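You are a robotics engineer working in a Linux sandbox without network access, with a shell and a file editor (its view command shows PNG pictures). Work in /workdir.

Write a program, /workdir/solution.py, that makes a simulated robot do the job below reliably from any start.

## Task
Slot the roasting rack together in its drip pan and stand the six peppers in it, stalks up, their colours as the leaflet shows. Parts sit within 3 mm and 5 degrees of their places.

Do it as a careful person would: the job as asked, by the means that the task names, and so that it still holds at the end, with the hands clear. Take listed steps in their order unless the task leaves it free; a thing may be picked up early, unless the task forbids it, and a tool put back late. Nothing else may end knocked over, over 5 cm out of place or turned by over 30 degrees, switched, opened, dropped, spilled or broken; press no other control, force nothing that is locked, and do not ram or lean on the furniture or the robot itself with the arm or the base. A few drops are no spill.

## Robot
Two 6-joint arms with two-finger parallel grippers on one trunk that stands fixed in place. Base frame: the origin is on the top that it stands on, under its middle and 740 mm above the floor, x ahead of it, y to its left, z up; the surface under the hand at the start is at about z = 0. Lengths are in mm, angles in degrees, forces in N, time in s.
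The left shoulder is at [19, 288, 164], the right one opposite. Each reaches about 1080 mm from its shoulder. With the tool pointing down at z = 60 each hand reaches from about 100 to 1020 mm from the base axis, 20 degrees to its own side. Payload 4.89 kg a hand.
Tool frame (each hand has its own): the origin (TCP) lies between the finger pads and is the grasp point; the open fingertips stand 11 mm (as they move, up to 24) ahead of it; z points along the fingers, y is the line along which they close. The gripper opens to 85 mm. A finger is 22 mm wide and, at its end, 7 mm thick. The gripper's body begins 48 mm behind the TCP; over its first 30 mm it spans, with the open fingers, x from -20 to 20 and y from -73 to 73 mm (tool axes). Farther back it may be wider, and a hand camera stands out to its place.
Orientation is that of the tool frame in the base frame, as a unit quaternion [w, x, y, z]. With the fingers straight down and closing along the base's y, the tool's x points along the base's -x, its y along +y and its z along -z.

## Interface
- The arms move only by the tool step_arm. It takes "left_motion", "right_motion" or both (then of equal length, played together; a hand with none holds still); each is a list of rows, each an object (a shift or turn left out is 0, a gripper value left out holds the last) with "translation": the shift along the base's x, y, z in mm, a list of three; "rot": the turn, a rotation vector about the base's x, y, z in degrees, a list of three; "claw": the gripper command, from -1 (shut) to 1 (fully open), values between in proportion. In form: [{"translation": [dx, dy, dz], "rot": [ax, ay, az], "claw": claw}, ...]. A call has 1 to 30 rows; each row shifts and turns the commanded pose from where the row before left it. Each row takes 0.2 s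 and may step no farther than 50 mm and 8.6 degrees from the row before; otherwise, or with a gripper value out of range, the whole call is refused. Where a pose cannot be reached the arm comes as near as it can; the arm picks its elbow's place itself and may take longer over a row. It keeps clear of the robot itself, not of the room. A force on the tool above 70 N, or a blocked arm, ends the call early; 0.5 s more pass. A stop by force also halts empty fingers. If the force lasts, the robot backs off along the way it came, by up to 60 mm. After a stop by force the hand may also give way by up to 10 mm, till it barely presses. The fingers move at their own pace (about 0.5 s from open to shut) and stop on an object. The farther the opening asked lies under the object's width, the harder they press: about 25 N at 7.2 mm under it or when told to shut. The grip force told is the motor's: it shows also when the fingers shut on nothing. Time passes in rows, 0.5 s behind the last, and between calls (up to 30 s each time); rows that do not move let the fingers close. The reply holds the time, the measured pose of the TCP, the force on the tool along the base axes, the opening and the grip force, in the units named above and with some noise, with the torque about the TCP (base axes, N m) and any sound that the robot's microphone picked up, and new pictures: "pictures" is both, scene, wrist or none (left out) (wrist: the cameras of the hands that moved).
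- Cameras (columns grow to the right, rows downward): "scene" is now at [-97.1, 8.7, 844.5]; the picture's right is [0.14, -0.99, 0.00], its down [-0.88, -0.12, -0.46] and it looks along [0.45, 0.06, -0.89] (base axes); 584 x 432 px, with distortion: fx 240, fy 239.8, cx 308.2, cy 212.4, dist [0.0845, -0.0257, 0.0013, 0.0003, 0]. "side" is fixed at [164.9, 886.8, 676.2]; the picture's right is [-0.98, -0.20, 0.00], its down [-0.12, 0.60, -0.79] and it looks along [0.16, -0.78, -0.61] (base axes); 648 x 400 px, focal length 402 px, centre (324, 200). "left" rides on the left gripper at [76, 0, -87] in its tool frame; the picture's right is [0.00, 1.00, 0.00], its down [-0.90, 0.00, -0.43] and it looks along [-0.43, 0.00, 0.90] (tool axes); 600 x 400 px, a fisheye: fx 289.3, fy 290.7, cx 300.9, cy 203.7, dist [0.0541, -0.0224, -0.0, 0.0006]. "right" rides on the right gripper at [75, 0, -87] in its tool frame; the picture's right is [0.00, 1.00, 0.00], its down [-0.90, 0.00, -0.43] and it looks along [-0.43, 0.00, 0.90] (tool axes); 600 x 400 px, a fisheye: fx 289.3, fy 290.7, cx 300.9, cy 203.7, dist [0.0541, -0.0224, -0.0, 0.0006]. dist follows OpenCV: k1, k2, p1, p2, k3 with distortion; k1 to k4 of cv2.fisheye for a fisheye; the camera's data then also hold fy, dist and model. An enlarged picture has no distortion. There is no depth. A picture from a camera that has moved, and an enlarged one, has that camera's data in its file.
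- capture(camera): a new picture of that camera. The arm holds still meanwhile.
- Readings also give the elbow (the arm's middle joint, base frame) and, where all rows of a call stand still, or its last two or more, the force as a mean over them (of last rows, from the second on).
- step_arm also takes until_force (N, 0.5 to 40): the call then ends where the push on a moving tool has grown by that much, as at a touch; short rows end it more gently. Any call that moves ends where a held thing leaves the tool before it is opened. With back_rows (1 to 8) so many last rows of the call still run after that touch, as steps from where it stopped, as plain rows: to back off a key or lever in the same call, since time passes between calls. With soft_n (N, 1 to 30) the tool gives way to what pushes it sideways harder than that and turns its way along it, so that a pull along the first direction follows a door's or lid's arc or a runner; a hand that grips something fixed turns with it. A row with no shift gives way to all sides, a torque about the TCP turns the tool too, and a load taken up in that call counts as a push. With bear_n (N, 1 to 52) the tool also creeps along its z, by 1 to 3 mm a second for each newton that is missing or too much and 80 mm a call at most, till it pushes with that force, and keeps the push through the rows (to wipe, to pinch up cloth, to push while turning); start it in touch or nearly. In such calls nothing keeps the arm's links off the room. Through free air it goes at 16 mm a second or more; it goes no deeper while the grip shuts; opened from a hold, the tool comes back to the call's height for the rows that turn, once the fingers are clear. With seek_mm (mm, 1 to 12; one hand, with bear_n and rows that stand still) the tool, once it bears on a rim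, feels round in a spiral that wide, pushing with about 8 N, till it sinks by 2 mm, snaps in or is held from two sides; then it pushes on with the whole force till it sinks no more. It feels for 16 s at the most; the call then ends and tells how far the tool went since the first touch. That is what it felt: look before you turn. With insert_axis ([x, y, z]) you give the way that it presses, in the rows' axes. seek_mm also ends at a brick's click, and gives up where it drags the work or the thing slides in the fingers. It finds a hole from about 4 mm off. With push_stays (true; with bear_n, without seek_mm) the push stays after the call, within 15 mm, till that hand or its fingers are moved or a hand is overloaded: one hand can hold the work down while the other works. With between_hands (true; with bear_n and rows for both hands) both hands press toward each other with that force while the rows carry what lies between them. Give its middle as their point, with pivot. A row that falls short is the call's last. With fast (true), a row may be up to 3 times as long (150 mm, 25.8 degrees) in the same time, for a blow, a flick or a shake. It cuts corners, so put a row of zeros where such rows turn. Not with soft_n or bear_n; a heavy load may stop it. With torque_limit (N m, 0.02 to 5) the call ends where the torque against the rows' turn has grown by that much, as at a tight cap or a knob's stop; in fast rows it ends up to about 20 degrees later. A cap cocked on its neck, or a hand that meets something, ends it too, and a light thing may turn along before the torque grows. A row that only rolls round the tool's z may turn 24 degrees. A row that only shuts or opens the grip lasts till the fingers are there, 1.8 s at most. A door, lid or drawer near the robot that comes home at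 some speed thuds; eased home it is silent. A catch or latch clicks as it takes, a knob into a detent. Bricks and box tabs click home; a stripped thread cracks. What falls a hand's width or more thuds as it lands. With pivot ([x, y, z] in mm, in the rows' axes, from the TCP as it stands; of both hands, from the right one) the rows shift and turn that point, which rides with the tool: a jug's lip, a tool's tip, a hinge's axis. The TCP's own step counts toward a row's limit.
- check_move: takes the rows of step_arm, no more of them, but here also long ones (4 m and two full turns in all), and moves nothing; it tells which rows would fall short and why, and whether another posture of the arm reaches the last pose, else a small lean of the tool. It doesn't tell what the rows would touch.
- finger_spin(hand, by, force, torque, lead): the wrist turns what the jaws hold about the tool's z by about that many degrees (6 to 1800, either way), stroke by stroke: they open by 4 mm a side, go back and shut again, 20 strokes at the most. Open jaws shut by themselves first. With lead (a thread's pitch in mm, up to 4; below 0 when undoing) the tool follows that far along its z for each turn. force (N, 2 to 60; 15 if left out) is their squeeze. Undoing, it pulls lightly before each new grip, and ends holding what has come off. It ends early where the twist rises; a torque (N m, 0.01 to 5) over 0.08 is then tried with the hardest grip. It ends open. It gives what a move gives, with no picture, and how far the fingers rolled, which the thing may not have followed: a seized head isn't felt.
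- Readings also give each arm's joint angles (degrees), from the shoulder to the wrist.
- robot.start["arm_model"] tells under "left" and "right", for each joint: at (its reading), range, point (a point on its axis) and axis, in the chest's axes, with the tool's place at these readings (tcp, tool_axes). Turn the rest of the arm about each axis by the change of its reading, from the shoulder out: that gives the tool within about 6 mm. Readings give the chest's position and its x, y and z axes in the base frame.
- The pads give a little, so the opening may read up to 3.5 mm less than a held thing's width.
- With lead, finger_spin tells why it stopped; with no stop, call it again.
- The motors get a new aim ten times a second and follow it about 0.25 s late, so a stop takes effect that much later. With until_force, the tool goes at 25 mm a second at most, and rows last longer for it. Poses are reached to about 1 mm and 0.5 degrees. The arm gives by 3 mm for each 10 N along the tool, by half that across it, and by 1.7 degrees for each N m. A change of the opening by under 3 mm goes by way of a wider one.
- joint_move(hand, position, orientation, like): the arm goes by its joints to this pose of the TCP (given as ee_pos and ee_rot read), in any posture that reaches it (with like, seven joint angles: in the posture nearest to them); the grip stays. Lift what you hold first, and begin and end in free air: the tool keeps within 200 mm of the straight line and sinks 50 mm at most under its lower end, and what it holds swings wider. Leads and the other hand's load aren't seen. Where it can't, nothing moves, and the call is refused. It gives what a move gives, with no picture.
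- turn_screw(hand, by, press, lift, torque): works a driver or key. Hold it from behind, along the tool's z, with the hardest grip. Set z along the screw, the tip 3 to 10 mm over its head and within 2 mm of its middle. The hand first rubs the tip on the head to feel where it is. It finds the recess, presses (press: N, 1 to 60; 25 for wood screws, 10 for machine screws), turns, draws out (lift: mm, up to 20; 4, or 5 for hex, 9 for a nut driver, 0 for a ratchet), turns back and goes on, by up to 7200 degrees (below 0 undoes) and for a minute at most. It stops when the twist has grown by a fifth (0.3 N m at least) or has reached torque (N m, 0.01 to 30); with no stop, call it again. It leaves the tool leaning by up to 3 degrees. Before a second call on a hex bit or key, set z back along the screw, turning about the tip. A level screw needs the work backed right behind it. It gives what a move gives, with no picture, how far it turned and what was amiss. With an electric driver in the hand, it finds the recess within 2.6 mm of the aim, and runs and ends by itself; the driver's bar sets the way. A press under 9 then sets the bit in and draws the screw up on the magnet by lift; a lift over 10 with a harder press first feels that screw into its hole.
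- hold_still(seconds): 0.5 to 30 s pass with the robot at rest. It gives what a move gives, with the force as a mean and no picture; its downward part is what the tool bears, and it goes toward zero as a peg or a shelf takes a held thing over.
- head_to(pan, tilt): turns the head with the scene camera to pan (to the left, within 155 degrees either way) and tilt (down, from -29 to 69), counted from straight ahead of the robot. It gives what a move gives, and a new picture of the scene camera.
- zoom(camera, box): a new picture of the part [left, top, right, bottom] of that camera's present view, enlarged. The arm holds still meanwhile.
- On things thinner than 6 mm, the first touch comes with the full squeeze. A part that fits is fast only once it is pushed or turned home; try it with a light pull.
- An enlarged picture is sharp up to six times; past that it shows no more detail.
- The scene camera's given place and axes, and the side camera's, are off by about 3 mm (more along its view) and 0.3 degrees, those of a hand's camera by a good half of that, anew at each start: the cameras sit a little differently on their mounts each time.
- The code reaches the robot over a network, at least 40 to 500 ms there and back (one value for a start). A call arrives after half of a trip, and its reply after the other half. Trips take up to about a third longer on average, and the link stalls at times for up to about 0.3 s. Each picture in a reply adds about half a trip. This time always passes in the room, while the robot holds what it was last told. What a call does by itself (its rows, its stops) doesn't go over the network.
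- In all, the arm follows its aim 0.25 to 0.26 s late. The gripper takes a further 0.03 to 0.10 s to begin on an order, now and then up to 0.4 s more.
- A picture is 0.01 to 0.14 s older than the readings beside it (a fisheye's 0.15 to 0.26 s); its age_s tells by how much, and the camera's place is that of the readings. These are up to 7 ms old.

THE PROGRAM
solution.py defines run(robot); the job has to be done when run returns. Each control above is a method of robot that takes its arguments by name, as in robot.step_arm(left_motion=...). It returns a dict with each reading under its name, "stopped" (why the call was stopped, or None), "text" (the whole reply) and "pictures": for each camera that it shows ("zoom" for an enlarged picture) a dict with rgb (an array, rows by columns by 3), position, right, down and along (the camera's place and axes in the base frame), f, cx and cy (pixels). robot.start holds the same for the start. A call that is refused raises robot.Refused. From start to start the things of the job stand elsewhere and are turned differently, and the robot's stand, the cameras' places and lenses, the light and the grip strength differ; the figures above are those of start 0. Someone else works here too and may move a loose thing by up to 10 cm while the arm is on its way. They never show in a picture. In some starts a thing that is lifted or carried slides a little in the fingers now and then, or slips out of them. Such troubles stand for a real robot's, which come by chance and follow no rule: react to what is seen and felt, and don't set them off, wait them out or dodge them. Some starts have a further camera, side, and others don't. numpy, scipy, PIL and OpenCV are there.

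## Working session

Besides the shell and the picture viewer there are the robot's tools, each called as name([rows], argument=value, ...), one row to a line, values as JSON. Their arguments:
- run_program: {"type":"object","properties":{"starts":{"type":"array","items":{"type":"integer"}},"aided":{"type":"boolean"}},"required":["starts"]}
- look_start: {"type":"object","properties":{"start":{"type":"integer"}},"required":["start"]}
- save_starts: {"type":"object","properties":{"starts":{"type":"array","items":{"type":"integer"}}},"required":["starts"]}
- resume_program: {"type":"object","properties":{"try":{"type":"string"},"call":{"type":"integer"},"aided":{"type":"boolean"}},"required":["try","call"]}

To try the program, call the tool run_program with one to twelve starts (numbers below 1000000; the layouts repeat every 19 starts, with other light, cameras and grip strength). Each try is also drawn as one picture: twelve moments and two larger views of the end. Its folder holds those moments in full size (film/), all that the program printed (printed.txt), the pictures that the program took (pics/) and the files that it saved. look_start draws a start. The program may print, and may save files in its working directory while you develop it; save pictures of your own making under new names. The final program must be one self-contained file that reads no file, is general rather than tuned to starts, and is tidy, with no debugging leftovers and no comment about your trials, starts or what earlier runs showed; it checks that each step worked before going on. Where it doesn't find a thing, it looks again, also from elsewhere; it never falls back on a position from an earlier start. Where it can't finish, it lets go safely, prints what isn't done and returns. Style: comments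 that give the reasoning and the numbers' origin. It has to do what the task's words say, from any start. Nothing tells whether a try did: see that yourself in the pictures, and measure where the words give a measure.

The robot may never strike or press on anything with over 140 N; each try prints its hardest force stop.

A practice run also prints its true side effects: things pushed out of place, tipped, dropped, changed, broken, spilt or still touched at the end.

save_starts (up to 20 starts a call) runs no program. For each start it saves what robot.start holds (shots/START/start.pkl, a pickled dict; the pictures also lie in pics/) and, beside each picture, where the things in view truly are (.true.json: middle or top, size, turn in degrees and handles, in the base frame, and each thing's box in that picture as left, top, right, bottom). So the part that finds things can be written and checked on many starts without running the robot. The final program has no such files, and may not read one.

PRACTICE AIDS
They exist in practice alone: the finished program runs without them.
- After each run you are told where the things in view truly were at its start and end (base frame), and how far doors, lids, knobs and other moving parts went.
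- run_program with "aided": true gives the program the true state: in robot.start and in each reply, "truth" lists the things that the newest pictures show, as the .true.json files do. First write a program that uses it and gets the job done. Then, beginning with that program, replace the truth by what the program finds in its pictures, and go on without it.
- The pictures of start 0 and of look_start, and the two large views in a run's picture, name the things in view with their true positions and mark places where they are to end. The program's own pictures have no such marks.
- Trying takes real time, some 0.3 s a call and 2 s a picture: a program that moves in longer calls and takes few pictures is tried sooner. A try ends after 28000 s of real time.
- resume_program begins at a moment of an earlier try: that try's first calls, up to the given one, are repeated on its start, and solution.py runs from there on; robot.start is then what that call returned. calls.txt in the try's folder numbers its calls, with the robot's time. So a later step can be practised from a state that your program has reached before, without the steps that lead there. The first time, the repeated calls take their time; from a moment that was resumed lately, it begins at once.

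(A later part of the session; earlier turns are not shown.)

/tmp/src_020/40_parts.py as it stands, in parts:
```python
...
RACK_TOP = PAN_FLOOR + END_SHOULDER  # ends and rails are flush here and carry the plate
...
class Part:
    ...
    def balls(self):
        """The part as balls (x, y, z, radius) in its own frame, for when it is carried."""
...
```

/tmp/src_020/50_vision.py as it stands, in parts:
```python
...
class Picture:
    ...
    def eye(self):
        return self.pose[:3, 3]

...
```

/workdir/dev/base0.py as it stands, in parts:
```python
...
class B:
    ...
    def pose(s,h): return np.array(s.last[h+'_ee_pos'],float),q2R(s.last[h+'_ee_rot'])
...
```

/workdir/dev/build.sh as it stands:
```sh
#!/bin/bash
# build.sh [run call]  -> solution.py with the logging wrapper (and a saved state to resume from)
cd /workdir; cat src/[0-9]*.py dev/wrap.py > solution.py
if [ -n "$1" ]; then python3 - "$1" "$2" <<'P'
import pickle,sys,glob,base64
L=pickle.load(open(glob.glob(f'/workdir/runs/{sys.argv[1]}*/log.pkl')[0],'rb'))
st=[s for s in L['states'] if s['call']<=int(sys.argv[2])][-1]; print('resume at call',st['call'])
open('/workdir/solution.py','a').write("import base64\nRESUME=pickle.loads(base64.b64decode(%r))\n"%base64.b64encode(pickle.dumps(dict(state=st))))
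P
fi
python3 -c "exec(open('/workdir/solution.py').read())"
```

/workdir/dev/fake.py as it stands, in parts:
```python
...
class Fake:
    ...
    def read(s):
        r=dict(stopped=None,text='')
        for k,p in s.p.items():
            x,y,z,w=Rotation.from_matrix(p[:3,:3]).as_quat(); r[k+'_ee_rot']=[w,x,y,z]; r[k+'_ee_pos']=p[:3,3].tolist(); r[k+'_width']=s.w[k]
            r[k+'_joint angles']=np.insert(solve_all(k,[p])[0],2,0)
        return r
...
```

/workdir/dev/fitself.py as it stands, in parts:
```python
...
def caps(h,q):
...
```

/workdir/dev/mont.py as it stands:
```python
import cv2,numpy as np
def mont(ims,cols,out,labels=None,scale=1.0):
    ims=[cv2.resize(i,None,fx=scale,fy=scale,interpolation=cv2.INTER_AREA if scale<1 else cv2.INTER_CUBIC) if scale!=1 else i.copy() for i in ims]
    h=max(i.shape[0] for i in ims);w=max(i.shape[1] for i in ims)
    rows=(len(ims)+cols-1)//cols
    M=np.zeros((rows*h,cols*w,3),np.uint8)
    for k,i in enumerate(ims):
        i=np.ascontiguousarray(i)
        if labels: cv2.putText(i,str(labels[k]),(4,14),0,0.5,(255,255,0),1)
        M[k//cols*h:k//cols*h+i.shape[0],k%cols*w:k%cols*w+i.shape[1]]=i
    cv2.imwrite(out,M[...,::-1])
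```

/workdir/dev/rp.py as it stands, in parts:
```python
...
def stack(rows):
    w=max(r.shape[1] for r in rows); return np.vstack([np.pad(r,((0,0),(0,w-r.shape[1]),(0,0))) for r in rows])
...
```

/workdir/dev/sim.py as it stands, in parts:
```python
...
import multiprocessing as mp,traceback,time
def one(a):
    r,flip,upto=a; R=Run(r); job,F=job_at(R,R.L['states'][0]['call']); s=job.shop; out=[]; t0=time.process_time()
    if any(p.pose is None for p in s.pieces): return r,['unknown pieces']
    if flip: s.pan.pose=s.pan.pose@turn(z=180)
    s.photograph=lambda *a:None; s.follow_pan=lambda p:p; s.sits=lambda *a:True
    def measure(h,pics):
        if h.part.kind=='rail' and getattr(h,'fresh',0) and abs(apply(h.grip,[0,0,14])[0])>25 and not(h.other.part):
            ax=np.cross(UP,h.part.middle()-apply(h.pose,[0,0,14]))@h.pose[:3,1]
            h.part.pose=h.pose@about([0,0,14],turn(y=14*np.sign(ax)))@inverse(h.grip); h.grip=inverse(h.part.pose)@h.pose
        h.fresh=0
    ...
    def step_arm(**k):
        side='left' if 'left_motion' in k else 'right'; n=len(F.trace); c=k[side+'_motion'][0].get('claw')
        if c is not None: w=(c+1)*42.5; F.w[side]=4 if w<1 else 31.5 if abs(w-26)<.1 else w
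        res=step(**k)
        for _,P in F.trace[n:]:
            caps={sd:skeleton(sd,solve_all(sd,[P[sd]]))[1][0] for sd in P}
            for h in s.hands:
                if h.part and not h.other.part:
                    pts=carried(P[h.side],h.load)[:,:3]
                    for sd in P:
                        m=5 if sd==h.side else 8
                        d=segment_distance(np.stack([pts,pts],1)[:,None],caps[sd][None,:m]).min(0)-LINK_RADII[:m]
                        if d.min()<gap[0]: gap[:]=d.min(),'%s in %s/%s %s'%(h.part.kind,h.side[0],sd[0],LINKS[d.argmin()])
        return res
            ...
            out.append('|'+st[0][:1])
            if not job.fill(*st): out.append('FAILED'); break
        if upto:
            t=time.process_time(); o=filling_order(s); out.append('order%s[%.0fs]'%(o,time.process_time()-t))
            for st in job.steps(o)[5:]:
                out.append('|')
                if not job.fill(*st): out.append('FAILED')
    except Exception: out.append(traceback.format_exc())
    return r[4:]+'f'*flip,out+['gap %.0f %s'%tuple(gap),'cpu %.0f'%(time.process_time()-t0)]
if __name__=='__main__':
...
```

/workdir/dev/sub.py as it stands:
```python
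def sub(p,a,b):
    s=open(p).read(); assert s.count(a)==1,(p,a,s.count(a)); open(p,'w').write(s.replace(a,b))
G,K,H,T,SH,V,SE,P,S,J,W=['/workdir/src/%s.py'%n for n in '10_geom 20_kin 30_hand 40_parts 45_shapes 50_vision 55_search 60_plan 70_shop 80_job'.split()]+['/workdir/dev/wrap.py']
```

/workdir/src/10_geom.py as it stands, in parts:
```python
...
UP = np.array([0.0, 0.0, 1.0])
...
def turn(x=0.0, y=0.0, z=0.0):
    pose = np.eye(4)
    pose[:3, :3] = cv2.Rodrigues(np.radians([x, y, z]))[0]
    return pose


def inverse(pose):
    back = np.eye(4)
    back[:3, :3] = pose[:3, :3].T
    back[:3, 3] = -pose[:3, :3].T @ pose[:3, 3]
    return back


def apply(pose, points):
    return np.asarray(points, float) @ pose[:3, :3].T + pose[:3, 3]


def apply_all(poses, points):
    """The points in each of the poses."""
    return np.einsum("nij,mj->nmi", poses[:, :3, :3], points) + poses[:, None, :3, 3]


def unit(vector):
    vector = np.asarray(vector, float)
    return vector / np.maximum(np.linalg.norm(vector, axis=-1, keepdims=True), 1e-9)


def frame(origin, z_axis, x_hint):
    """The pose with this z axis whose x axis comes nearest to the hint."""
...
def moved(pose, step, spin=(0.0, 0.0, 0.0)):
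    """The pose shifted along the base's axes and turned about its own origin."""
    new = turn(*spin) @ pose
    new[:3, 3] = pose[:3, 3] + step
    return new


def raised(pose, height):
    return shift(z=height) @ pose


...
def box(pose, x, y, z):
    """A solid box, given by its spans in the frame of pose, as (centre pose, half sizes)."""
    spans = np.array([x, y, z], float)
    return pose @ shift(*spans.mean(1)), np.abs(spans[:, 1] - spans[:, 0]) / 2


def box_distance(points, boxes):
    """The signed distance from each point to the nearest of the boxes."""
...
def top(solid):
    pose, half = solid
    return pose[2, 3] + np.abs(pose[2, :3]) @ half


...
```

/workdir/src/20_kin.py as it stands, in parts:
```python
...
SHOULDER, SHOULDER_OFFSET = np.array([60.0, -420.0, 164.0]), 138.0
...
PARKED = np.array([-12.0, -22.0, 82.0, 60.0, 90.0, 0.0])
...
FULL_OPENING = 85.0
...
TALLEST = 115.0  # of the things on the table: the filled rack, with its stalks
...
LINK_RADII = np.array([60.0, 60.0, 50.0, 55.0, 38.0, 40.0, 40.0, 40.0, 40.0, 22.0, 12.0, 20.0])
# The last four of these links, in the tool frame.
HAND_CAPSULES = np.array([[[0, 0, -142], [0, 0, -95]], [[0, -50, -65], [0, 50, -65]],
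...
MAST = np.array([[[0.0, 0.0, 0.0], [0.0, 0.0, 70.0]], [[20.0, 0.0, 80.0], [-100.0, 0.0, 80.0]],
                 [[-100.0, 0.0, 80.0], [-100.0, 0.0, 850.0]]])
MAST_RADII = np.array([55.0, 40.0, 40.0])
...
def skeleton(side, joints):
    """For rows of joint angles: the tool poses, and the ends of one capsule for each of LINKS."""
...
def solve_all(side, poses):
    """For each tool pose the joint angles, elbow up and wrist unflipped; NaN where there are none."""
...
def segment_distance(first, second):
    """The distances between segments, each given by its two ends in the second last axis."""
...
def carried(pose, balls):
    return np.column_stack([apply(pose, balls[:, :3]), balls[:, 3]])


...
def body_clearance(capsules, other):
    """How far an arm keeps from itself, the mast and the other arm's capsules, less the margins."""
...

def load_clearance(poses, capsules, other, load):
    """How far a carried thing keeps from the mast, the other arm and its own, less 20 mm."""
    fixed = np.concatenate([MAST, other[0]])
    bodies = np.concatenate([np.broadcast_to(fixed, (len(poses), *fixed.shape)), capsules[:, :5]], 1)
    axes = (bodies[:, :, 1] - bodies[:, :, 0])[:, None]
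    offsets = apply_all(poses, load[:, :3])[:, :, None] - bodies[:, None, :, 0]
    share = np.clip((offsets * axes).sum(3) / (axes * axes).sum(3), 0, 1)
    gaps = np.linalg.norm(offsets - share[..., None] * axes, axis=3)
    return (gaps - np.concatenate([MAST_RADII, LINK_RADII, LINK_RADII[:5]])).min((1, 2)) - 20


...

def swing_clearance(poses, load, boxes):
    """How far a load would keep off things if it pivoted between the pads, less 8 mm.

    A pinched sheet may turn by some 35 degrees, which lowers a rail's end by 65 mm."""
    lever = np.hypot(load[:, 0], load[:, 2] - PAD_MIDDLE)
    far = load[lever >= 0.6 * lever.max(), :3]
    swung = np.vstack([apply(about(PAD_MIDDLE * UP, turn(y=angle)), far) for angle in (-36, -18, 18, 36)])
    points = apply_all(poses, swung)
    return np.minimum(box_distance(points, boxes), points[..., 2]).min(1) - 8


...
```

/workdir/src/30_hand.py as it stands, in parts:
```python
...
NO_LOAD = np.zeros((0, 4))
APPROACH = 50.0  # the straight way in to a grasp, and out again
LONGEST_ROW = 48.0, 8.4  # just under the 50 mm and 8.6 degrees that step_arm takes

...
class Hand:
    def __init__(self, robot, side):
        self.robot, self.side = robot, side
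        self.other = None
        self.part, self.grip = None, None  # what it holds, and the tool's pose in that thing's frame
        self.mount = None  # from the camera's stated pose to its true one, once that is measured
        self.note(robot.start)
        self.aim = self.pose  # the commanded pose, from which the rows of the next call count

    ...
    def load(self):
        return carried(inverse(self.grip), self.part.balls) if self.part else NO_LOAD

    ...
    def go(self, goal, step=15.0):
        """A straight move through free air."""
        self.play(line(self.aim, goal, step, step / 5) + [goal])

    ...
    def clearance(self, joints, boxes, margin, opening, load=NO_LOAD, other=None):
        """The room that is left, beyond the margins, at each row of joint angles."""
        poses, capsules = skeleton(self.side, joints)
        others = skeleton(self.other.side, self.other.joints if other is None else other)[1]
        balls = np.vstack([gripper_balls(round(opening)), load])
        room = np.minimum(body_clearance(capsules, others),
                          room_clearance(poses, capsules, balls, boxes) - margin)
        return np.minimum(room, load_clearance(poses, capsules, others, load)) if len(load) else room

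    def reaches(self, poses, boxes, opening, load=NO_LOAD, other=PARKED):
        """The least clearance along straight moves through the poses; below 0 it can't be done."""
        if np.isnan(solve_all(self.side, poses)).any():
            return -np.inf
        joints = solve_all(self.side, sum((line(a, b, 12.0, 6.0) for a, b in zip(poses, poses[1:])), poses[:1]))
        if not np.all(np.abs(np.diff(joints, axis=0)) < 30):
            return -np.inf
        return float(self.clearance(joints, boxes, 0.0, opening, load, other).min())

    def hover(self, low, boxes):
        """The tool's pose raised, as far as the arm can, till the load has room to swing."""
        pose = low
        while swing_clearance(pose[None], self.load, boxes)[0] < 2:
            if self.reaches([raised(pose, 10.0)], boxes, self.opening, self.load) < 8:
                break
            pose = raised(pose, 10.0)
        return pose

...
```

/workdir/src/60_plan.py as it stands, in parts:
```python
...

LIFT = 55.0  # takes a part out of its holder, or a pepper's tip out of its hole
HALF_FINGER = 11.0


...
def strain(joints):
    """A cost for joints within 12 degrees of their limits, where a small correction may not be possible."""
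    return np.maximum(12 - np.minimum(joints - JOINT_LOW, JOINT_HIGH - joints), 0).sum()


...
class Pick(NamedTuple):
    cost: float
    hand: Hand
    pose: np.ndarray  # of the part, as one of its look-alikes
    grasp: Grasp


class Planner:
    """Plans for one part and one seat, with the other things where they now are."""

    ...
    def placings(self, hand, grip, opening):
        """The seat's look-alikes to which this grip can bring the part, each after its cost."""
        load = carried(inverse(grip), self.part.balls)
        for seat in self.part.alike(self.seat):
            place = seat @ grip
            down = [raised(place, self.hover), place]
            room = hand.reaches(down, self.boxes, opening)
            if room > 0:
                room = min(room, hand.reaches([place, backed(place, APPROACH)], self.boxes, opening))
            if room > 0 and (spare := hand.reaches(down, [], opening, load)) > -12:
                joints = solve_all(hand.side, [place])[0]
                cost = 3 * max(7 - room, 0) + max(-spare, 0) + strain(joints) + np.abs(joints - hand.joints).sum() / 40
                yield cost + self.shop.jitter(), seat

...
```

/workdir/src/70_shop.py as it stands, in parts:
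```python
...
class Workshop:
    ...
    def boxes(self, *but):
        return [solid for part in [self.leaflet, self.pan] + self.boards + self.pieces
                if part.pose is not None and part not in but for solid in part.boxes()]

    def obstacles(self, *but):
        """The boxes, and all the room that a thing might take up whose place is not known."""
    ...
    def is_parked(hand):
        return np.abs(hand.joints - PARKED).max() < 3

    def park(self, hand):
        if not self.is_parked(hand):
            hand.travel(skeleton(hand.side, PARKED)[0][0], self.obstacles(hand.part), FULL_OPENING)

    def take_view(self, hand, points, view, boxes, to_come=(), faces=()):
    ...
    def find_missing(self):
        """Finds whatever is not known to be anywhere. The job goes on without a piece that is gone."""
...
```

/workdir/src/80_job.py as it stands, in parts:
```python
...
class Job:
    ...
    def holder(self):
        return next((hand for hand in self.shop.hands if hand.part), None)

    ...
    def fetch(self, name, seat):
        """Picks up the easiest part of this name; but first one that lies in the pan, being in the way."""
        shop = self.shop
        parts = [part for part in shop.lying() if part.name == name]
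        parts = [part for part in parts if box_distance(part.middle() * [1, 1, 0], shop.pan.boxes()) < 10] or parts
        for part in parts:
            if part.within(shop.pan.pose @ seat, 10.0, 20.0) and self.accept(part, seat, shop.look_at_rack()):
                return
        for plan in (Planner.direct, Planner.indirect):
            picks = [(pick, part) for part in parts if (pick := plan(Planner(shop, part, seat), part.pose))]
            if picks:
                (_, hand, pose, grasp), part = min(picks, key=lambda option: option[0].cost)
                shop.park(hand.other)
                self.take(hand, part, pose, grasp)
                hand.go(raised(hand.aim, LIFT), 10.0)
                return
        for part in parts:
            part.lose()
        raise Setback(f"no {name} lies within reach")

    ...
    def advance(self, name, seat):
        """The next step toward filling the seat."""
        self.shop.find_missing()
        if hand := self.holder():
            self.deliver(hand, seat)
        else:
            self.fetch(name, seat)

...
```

```bash
cd /workdir; cp -r src /tmp/src_024; grep -n "PARKED" src/*.py dev/*.py | cut -c1-170; cat > /tmp/e.py <<'E'
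exec(open('/workdir/dev/sub.py').read())
sub(K,'''# The last four of these links, in the tool frame.''','''# The upper arm's root is thicker, as measured by touch: this housing hangs down to z = 80.
HOUSING_LENGTH, HOUSING_RADIUS = 60.0, 84.0
# The last four of these links, in the tool frame.''')
s=open(K).read()
a=s.index('def load_clearance'); b=s.index('def swing_clearance')
s=s[:a]+'''def housing(capsules):
    """For each posture's capsules, that of the upper arm's housing."""
    root = capsules[:, 2:3, 0]
    return np.stack([root, root + HOUSING_LENGTH * unit(capsules[:, 2:3, 1] - root)], 2)


def points_along(capsules):
    share = np.linspace(0, 1, 6)[:, None]
    return capsules[:, :, :1] * (1 - share) + capsules[:, :, 1:] * share


def housing_clearance(capsules, boxes):
    """How far the housing keeps from those boxes that it cannot pass over."""
    tall = [solid for solid in boxes if top(solid) > SHOULDER[2] - HOUSING_RADIUS - 5]
    return box_distance(points_along(housing(capsules)), tall).min((1, 2)) - HOUSING_RADIUS


def load_clearance(poses, capsules, other, load):
    """How far a carried thing keeps from the mast, the other arm and its own, less 8 mm."""
    fixed = np.concatenate([MAST, other[0], housing(other)[0]])
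    bodies = np.concatenate([np.broadcast_to(fixed, (len(poses), *fixed.shape)),
                             capsules[:, :5], housing(capsules)], 1)
    radii = np.array([*MAST_RADII, *LINK_RADII, HOUSING_RADIUS, *LINK_RADII[:5], HOUSING_RADIUS])
    axes = (bodies[:, :, 1] - bodies[:, :, 0])[:, None]
    offsets = apply_all(poses, load[:, :3])[:, :, None] - bodies[:, None, :, 0]
    share = np.clip((offsets * axes).sum(3) / (axes * axes).sum(3), 0, 1)
    return (np.linalg.norm(offsets - share[..., None] * axes, axis=3) - radii).min((1, 2)) - 8


def sweep_clearance(points):
    """How far the points keep out of the rings that the turning housings sweep, less 20 mm."""
    off_axis = np.hypot(points[..., 0] - SHOULDER[0], np.abs(points[..., 1]) + SHOULDER[1])
    return off_axis - SHOULDER_OFFSET - HOUSING_RADIUS - 20


def room_clearance(poses, capsules, balls, boxes):
    """How far the hand's balls keep from the table and the boxes.

    From the elbow on the links count as 20 mm thicker, and keep over the cloths that lie about
    (60 mm high). The upper arm is checked here only against what is higher than the rack."""
    points = apply_all(poses, balls[:, :3])
    low, high = points.min((0, 1)) - 90, points.max((0, 1)) + 90
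    near = [(pose, half) for pose, half in boxes
            if np.all(np.abs(pose[:3, 3] - (low + high) / 2)
                      < (high - low) / 2 + np.abs(pose[:3, :3]) @ half)]
    hand = np.minimum(box_distance(points, near), points[..., 2]) - balls[:, 3]
    upper, lower = np.split(points_along(capsules[:, 1:8]), [2], 1)
    tall = [solid for solid in boxes if top(solid) > 55]
    taller = [solid for solid in tall if top(solid) > TALLEST + 3]
    lower = np.minimum(box_distance(lower, tall), lower[..., 2] - 55) - LINK_RADII[3:8, None] - 20
    upper = box_distance(upper, taller) - LINK_RADII[1:3, None]
    return np.min([hand.min(1), lower.min((1, 2)), upper.min((1, 2)), housing_clearance(capsules, taller)], 0)


'''+s[b:]
open(K,'w').write(s)
sub(H,'''        room = np.minimum(body_clearance(capsules, others),
                          room_clearance(poses, capsules, balls, boxes) - margin)
        return np.minimum(room, load_clearance(poses, capsules, others, load)) if len(load) else room

    def reaches(self, poses, boxes, opening, load=NO_LOAD, other=PARKED):
        """The least clearance along straight moves through the poses; below 0 it can't be done."""
''','''        room = room_clearance(poses, capsules, balls, boxes)
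        if len(load):
            room = np.minimum(room, load_clearance(poses, capsules, others, load))
        # The housing's place is known exactly, and it may have to pass close over the rack.
        return np.min([room - margin, body_clearance(capsules, others), housing_clearance(capsules, boxes)], 0)

    def reaches(self, poses, boxes, opening, load=NO_LOAD, other=None):
        """The least clearance along straight moves through the poses; below 0 it can't be done.

        The other arm counts as parked, unless its joint angles are given."""
''')
sub(H,'''        return float(self.clearance(joints, boxes, 0.0, opening, load, other).min())
''','''        other = self.other.parked if other is None else other
        return float(self.clearance(joints, boxes, 0.0, opening, load, other).min())

    def way_out(self, tool, boxes, opening, load):
        """The poses that lift a load off its place, or None.

        From under the arm's own housing it is drawn out sideways first, just over its holders."""
        if self.reaches([raised(tool, LIFT)], [], opening, load) > 0:
            return [raised(tool, LIFT)]
        low = raised(tool, LOW_LIFT)
        for reach, bearing in itertools.product((50, 100, 150), range(0, 360, 30)):
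            aside = moved(low, apply(turn(z=bearing), [reach, 0, 0]))
            way = [low, aside, raised(aside, LIFT - LOW_LIFT)]
            if self.reaches(way[2:], boxes, opening, load) > 12 and self.reaches(way, boxes, opening, load) > 2:
                return way
        return None
''')
sub(H,'''        self.mount = None  #''','''        self.parked = PARKED  # the joint angles at which it waits
        self.mount = None  #''')
sub(H,'''LONGEST_ROW =''','''LIFT = 55.0  # takes a part out of its holder, or a pepper's tip out of its hole
LOW_LIFT = 24.0  # leaves a rail 12 mm over its holders and 14 mm under a housing
LONGEST_ROW =''')
sub(P,'''LIFT = 55.0  # takes a part out of its holder, or a pepper's tip out of its hole
''','')
sub(P,'''            if room > 0 and (spare := hand.reaches(down, [], opening, load)) > -12:
                joints = solve_all(hand.side, [place])[0]
                cost = 3 * max(7 - room, 0) + max(-spare, 0) + strain(joints) + np.abs(joints - hand.joints).sum() / 40
''','''            if room > 0:
                room = min(room, hand.reaches(down, [], opening, load))
            if room > 0:
                joints = solve_all(hand.side, [place])[0]
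                cost = 3 * max(7 - room, 0) + strain(joints) + np.abs(joints - hand.joints).sum() / 40
''')
sub(P,'''    grasp: Grasp


class Planner''','''    grasp: Grasp
    way_out: list  # the tool's poses after it has gripped


class Planner''')
sub(P,'''                if room > 0:
                    cramped = 3 * max(2.5 - room, 0) + strain(solve_all(hand.side, [tool])[0])
                    yield Pick(cost + cramped, hand, same, grasp)
''','''                load = carried(inverse(grasp.pose), part.balls)
                if room > 0 and (way_out := hand.way_out(tool, self.boxes, grasp.width, load)):
                    cramped = 3 * max(2.5 - room, 0) + strain(solve_all(hand.side, [tool])[0])
                    yield Pick(cost + cramped, hand, same, grasp, way_out)
''')
sub(J,'''                (_, hand, pose, grasp), part = min(picks, key=lambda option: option[0].cost)
''','''                (_, hand, pose, grasp, way_out), part = min(picks, key=lambda option: option[0].cost)
''')
sub(J,'''                hand.go(raised(hand.aim, LIFT), 10.0)
''','''                error = hand.aim @ inverse(pose @ grasp.pose)  # what the last look has changed
                for goal in way_out:
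                    hand.go(error @ goal, 10.0)
''')
sub(S,'''        return np.abs(hand.joints - PARKED).max() < 3
''','''        return np.abs(hand.joints - hand.parked).max() < 3
''')
sub(S,'''skeleton(hand.side, PARKED)[0][0], self.obstacles(hand.part), FULL_OPENING)
''','''skeleton(hand.side, hand.parked)[0][0], self.obstacles(hand.part), FULL_OPENING)

    def choose_parking(self):
        """Lets each arm wait turned so far inward that its housing keeps 20 mm off a part over the rack."""
        over_rack = box(self.pan.pose, (-110, 110), (-68, 68), (RACK_TOP, 200))
        postures = PARKED + np.outer(range(0, 70, 6), np.eye(6)[0])
        for hand in self.hands:
            room = housing_clearance(skeleton(hand.side, postures)[1], [over_rack])
            hand.parked = postures[np.minimum(room, 20).argmax()]
''')
sub(J,'''        self.shop.find_missing()
        if hand := self.holder():''','''        self.shop.find_missing()
        self.shop.choose_parking()
        if hand := self.holder():''')
sub('/workdir/dev/sim.py',"""                        if d.min()<gap[0]:""","""                        hd=segment_distance(np.stack([pts,pts],1),housing(caps[sd][None])[0,0]).min()-HOUSING_RADIUS
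                        if hd<gap[0]: gap[:]=hd,'%s in %s/%s housing'%(h.part.kind,h.side[0],sd[0])
                        if d.min()<gap[0]:""")
sub('/workdir/dev/sim.py',"y=14*np.sign(ax)","y=PIV*np.sign(ax)")
sub('/workdir/dev/sim.py',"def one(a):","PIV=float(os.environ.get('PIV',0))\ndef one(a):")
sub('/workdir/dev/sim.py',"out+['gap %.0f %s'%tuple(gap),","out+['park %d'%s.hands[0].parked[0],'gap %.0f %s'%tuple(gap),")
E
python3 /tmp/e.py; head -20 dev/rp.py; (time timeout 570 python3 dev/sim.py 0 0 020_start113 020_start104 020_start118 020_start126 020_start119 020_start120) 2>&1 | cut -c1-400
```

```text
src/20_kin.py:15:PARKED = np.array([-12.0, -22.0, 82.0, 60.0, 90.0, 0.0])
src/30_hand.py:149:    def reaches(self, poses, boxes, opening, load=NO_LOAD, other=PARKED):
src/70_shop.py:104:        return np.abs(hand.joints - PARKED).max() < 3
src/70_shop.py:108:            hand.travel(skeleton(hand.side, PARKED)[0][0], self.obstacles(hand.part), FULL_OPENING)
dev/aid1.py:55:                kw=dict(opening=op,other=PARKED)
dev/aid1.py:86:            if np.abs(h.other.joints-PARKED).max()>3: h.other.travel(PARKED,s.boxes())
dev/aid1.py:94:            print('  !! LOST',e); s.robot.hold_still(seconds=1); h.load=np.zeros((0,4)); h.travel(PARKED,s.boxes(part)); s.watch('lost',s.robot.capture(cam
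dev/aid1.py:106:        for h in a.hands.values(): h.travel(PARKED,a.boxes())
dev/aid1.py:116:        for h in a.hands.values(): h.travel(PARKED,a.boxes())
dev/aid2.py:57:                kw=dict(opening=op,other=PARKED)
dev/aid2.py:107:        if np.abs(h.joints-PARKED).max()>3: h.travel(PARKED,s.boxes(*skip),85)
dev/aid2.py:146:        for h in a.hands.values(): h.travel(PARKED,a.boxes())
dev/look1.py:16:        for h in a.hands.values(): h.travel(PARKED,a.boxes())
dev/look1.py:30:            O.travel(PARKED,a.boxes()); part.pose=old
dev/look1.py:31:            H.travel(solve_joints(H.side,raised(pick,40)),a.boxes(part)); H.go_exactly(raised(pick,16)); H.go(raised(pick,1),5); H.set_opening(24); H.load
dev/probe2.py:4:    for h in (L,R): h.travel(PARKED,[])
dev/t_kin.py:6:    q=np.array([20,10,100,40,50,120.]); T=skeleton(h,q)[0][0]; print(solve_joints(h,T),np.linalg.det(T)); print(skeleton(h,PARKED)[0][0][:3,3])
dev/t_pep.py:9:    poses,caps=skeleton(h.side,q); oth=skeleton(h.other.side,PARKED)[1][0]
dev/t_plan.py:10:    for h in H: h.joints=PARKED
dev/t_rail.py:24:                poses,caps=skeleton('left',q); oth=skeleton('right',PARKED)[1][0]
dev/t_reach.py:10:for oq in (PARKED,np.array([40,-30,60,60,90,0.])):
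# replay of logged pictures and fits
import pickle,glob,time,sys,json,os
from PIL import Image
sys.path.insert(0,'/workdir/dev')
from mont import mont
for f in sorted(glob.glob('/workdir/src/[0-9]*.py')): exec(compile(open(f).read(),f,'exec'))
np.set_printoptions(precision=2,suppress=True,linewidth=200)
class Run:
    def __init__(s,r):
        s.dir=glob.glob(f'/workdir/runs/{r}')[0]; s.L=pickle.load(open(s.dir+'/log.pkl','rb'))
        fs=sorted((f for f in glob.glob(s.dir+'/pics/*.json') if not f.endswith('.true.json')),key=lambda f:int(os.path.basename(f).split('_')[0]))
        s.files=[f for f in fs if not os.path.basename(f).startswith('000_')]
    def pic(s,i,pose=None,slack=None):
        l=s.L['pics'][i]; off=s.L.get('off',0)
        f=s.files[i+off]; assert l['cam'] in os.path.basename(f),(f,l['cam'],l['call'])
        d=json.load(open(f)); d['rgb']=np.array(Image.open(f[:-4]+'png').convert('RGB'))
        p=Picture(d,l['balls'].astype(float),l['mount']); p.id=i; p.truth=l['truth']; p.file=f
        if pose is not None: p.pose,p.slack=pose,slack
        return p
    def setup(s,n):
start113 |e Tl10 Il |e Tl0 Il |r Tr8 Ir |r Tl65 Hl@[380 400 140] Tr0 Ir |p Tl0 Il park 18 gap 16 rail in l/l housing cpu 83
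start104 |e Tl10 Il |e Tl0 Il |r Tr8 Ir |r Tr16 Ir |p Tl0 Il park 6 gap 38 rail in r/l housing cpu 55
start118 |e Tr0 Ir |e Tr0 Ir |r Tr8 Ir |r Tl61 Hl@[380 400 140] Tr8 Ir |p Tl0 Il park -12 gap 16 rail in l/l housing cpu 56
start126 |e Tl0 Il |e Tr0 Ir |r Tr37 Ir |r Tl61 Hl@[380 400 140] Tr8 Ir |p Tl0 Il park 48 gap 16 rail in l/l housing cpu 68
start119 |e Tr0 Ir |e Tr0 Ir |r Tr16 Ir |r Tl60 Hl@[380 400 140] Tr13 Ir |p Tl0 Il park 0 gap 16 rail in l/l housing cpu 65
start120 |e Tl0 Il |e Tl0 Il |r Tr8 Ir |r Tl55 Il |p Tr0 Ir park 0 gap 24 plate in r/l housing cpu 45

real	3m20.489s
user	6m11.961s
sys	0m2.215s
```

```bash
cd /workdir; cat > /tmp/e.py <<'E'
exec(open('/workdir/dev/sub.py').read())
s=open(H).read()
a=s.index('    def way_out'); b=s.index('    def hover')
s=s[:a]+'''    def way_out(self, tool, boxes, opening, load):
        """The straight steps that lift a load off its place, or None.

        From under the arm's own housing it is drawn out sideways first, just over its holders."""
        if self.reaches([raised(tool, LIFT)], [], opening, load) > 0:
            return [LIFT * UP]
        for reach, bearing in itertools.product((50, 100, 150), range(0, 360, 30)):
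            steps = [LOW_LIFT * UP, apply(turn(z=bearing), [reach, 0, 0]), (LIFT - LOW_LIFT) * UP]
            way = [moved(tool, step) for step in np.cumsum(steps, 0)]
            if self.reaches(way[2:], boxes, opening, load) > 12 and self.reaches(way, boxes, opening, load) > 2:
                return steps
        return None

'''+s[b:]
open(H,'w').write(s)
sub(P,"    way_out: list  # the tool's poses after it has gripped\n","    way_out: list  # the steps that lift it off its place\n")
sub(J,'''                error = hand.aim @ inverse(pose @ grasp.pose)  # what the last look has changed
                for goal in way_out:
                    hand.go(error @ goal, 10.0)
''','''                for step in way_out:
                    hand.go(moved(hand.aim, step), 10.0)
''')
E
python3 /tmp/e.py; dev/build.sh; nohup python3 dev/sim.py 01 0 '020_start1*' 019_start102 019_start103 019_start108 019_start110 019_start111 019_start112 019_start115 > /tmp/sim.txt 2>&1 &
sleep 1; cat dev/wrap.py | head -60
```

```text
# ======== development wrapper: logs only ========
import pickle,time,traceback,os,sys
np.set_printoptions(precision=1,suppress=True,linewidth=200,floatmode='fixed')
class D:
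    out=None; t=0; calls=0; truth=[]; pics=[]; fits=[]; states=[]; cpu0=0; known={}; moves=[]; limit=1100; hands=True; setbacks=0
def print(*a): D.setbacks+=str(a[0]).startswith('Setback')+3*('nowhere' in str(a[0])); D.out.write('%5.0f #%d '%(D.t,D.calls)+' '.join(map(str,a))+'\n'); D.out.flush()
NAMES={'pan':'drip pan','end':'rack end','rail':'rack rail','plate':'holed plate','leaflet':'roasting rack leaflet'}
CEN=dict(end=(0,0,41),rail=(0,0,16),plate=(0,0,14),pepper=(0,0,47.5),pan=(0,0,12.5),leaflet=(0,96,133))
def terr(part,pose,truth=None):
    c=apply(pose,CEN.get(part.kind,(0,0,11.5))); T=[t for t in (truth or D.truth) if t['name']==NAMES.get(part.kind,part.name)]
    if not T: return 'at %s'%c
    t=min(T,key=lambda t:np.linalg.norm(t['centre']-c)); e=c-t['centre']
    y=(heading(pose)-t['yaw']+90)%180-90 if not part.colour else (np.degrees(np.arctan2(pose[1,2],pose[0,2]))-t['yaw']+180)%360-180 if t['tilt']>30 else 0
    return '%serr%s yaw%.1f lean%.1f/%d'%('!!' if np.linalg.norm(e)>2.5 else '',e,y,lean(pose),t['tilt'])
class Proxy:
    def __init__(s,r): s.r=r; s.start=r.start; s.Refused=r.Refused
    def __getattr__(s,n):
        def f(**k):
            if D.calls>D.limit or D.setbacks>14: D.limit=1e9; D.setbacks=-1e9; raise KeyError('abort')
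            t0=D.t; D.calls+=1; r=getattr(s.r,n)(**k); D.t=r.get('time_s',D.t); D.last=r
            if n=='step_arm':
                side='left' if 'left_motion' in k else 'right'
                D.moves.append((D.calls,D.t,side,len(k[side+'_motion']),k.get('until_force'),r[side+'_ee_pos'],r[side+'_width'],r[side+'_wrist_force'],r['stopped'],r['left_joint angles'],r['right_joint angles']))
                if r['stopped'] and 'until_force' not in k: print('   STOP',r['stopped'][:160],r[side+'_ee_pos'],r[side+'_wrist_force'])
                if not r['stopped'] and D.hands and len(k[side+'_motion'])>3 and r['time_s']-t0<0.2*len(k[side+'_motion']): print('   EARLY',r['text'][:300].replace('\n',' | '))
                snd=[l for l in r['text'].split('\n') if 'sound' in l.lower() or 'thud' in l.lower()]
                if snd: print('   SOUND',snd[0][:120])
            elif n=='check_move':
                if 'every row' not in r['text']: print('   CHECK',r['text'][:200])
            elif r.get('truth'): D.truth=r['truth']
            return r
        return f
def wrap(cls,name,after=None,before=None):
    f=getattr(cls,name)
    def g(*a,**k):
        b=before(*a,**k) if before else None
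        r=f(*a,**k)
        if after: after(r,b,*a,**k)
        return r
    setattr(cls,name,g)
def _photo(r,b,s,hand=None,target=None):
    r.id=len(D.pics); r.truth=D.last.get('truth') or []
    D.pics.append(dict(call=D.calls,t=D.t,cam='zoom' if target is not None else hand.side if hand else 'scene',side=hand.side if hand else 'scene',balls=r.robot_balls.astype('f4'),mount=hand.mount if hand else None,truth=r.truth))
wrap(Workshop,'photograph',_photo)
def _fit(r,b,s,part,guess,free,pictures,boxes):
    s.no=len(D.fits); s.truth=[t for p in pictures for t in p.truth]; D.fit=s
    D.fits.append(dict(call=D.calls,kind=part.kind,colour=part.colour,riders=[(q.kind,q.colour,q.seat) for q in part.riders],guess=guess,free=free,pics=[(p.id,p.pose,p.slack) for p in pictures],boxes=boxes,pose=s.pose,support=s.support,seen=s.seen,by=sys._getframe(2).f_code.co_name+'<'+sys._getframe(3).f_code.co_name))
    by=D.fits[-1]['by']
    if by.split('<')[0] in('sits',) or by.endswith('<take') or (by.endswith('<follow_pan') and (s.support<.52 or not part.within(s.pose,1,.5))) or (by.endswith('<locate') and s.support>.3):
        who=by.replace('fit_loosely<','').split('<')[0]
        print('     fit%d %s %s s%.2f n%d moved%s %s'%(s.no,who,part.name,s.support,s.seen,part.middle(s.pose)-part.middle(guess),terr(part,s.pose,s.truth)))
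wrap(Fit,'__init__',_fit)
_measure=Workshop.measure
def measure(s,h,pictures):
    n=len(D.fits); old=h.part.pose
    try: _measure(s,h,pictures)
    finally:
        k=max(range(n,len(D.fits)),key=lambda k:D.fits[k]['support']); f=D.fits[k]; p=h.part
```

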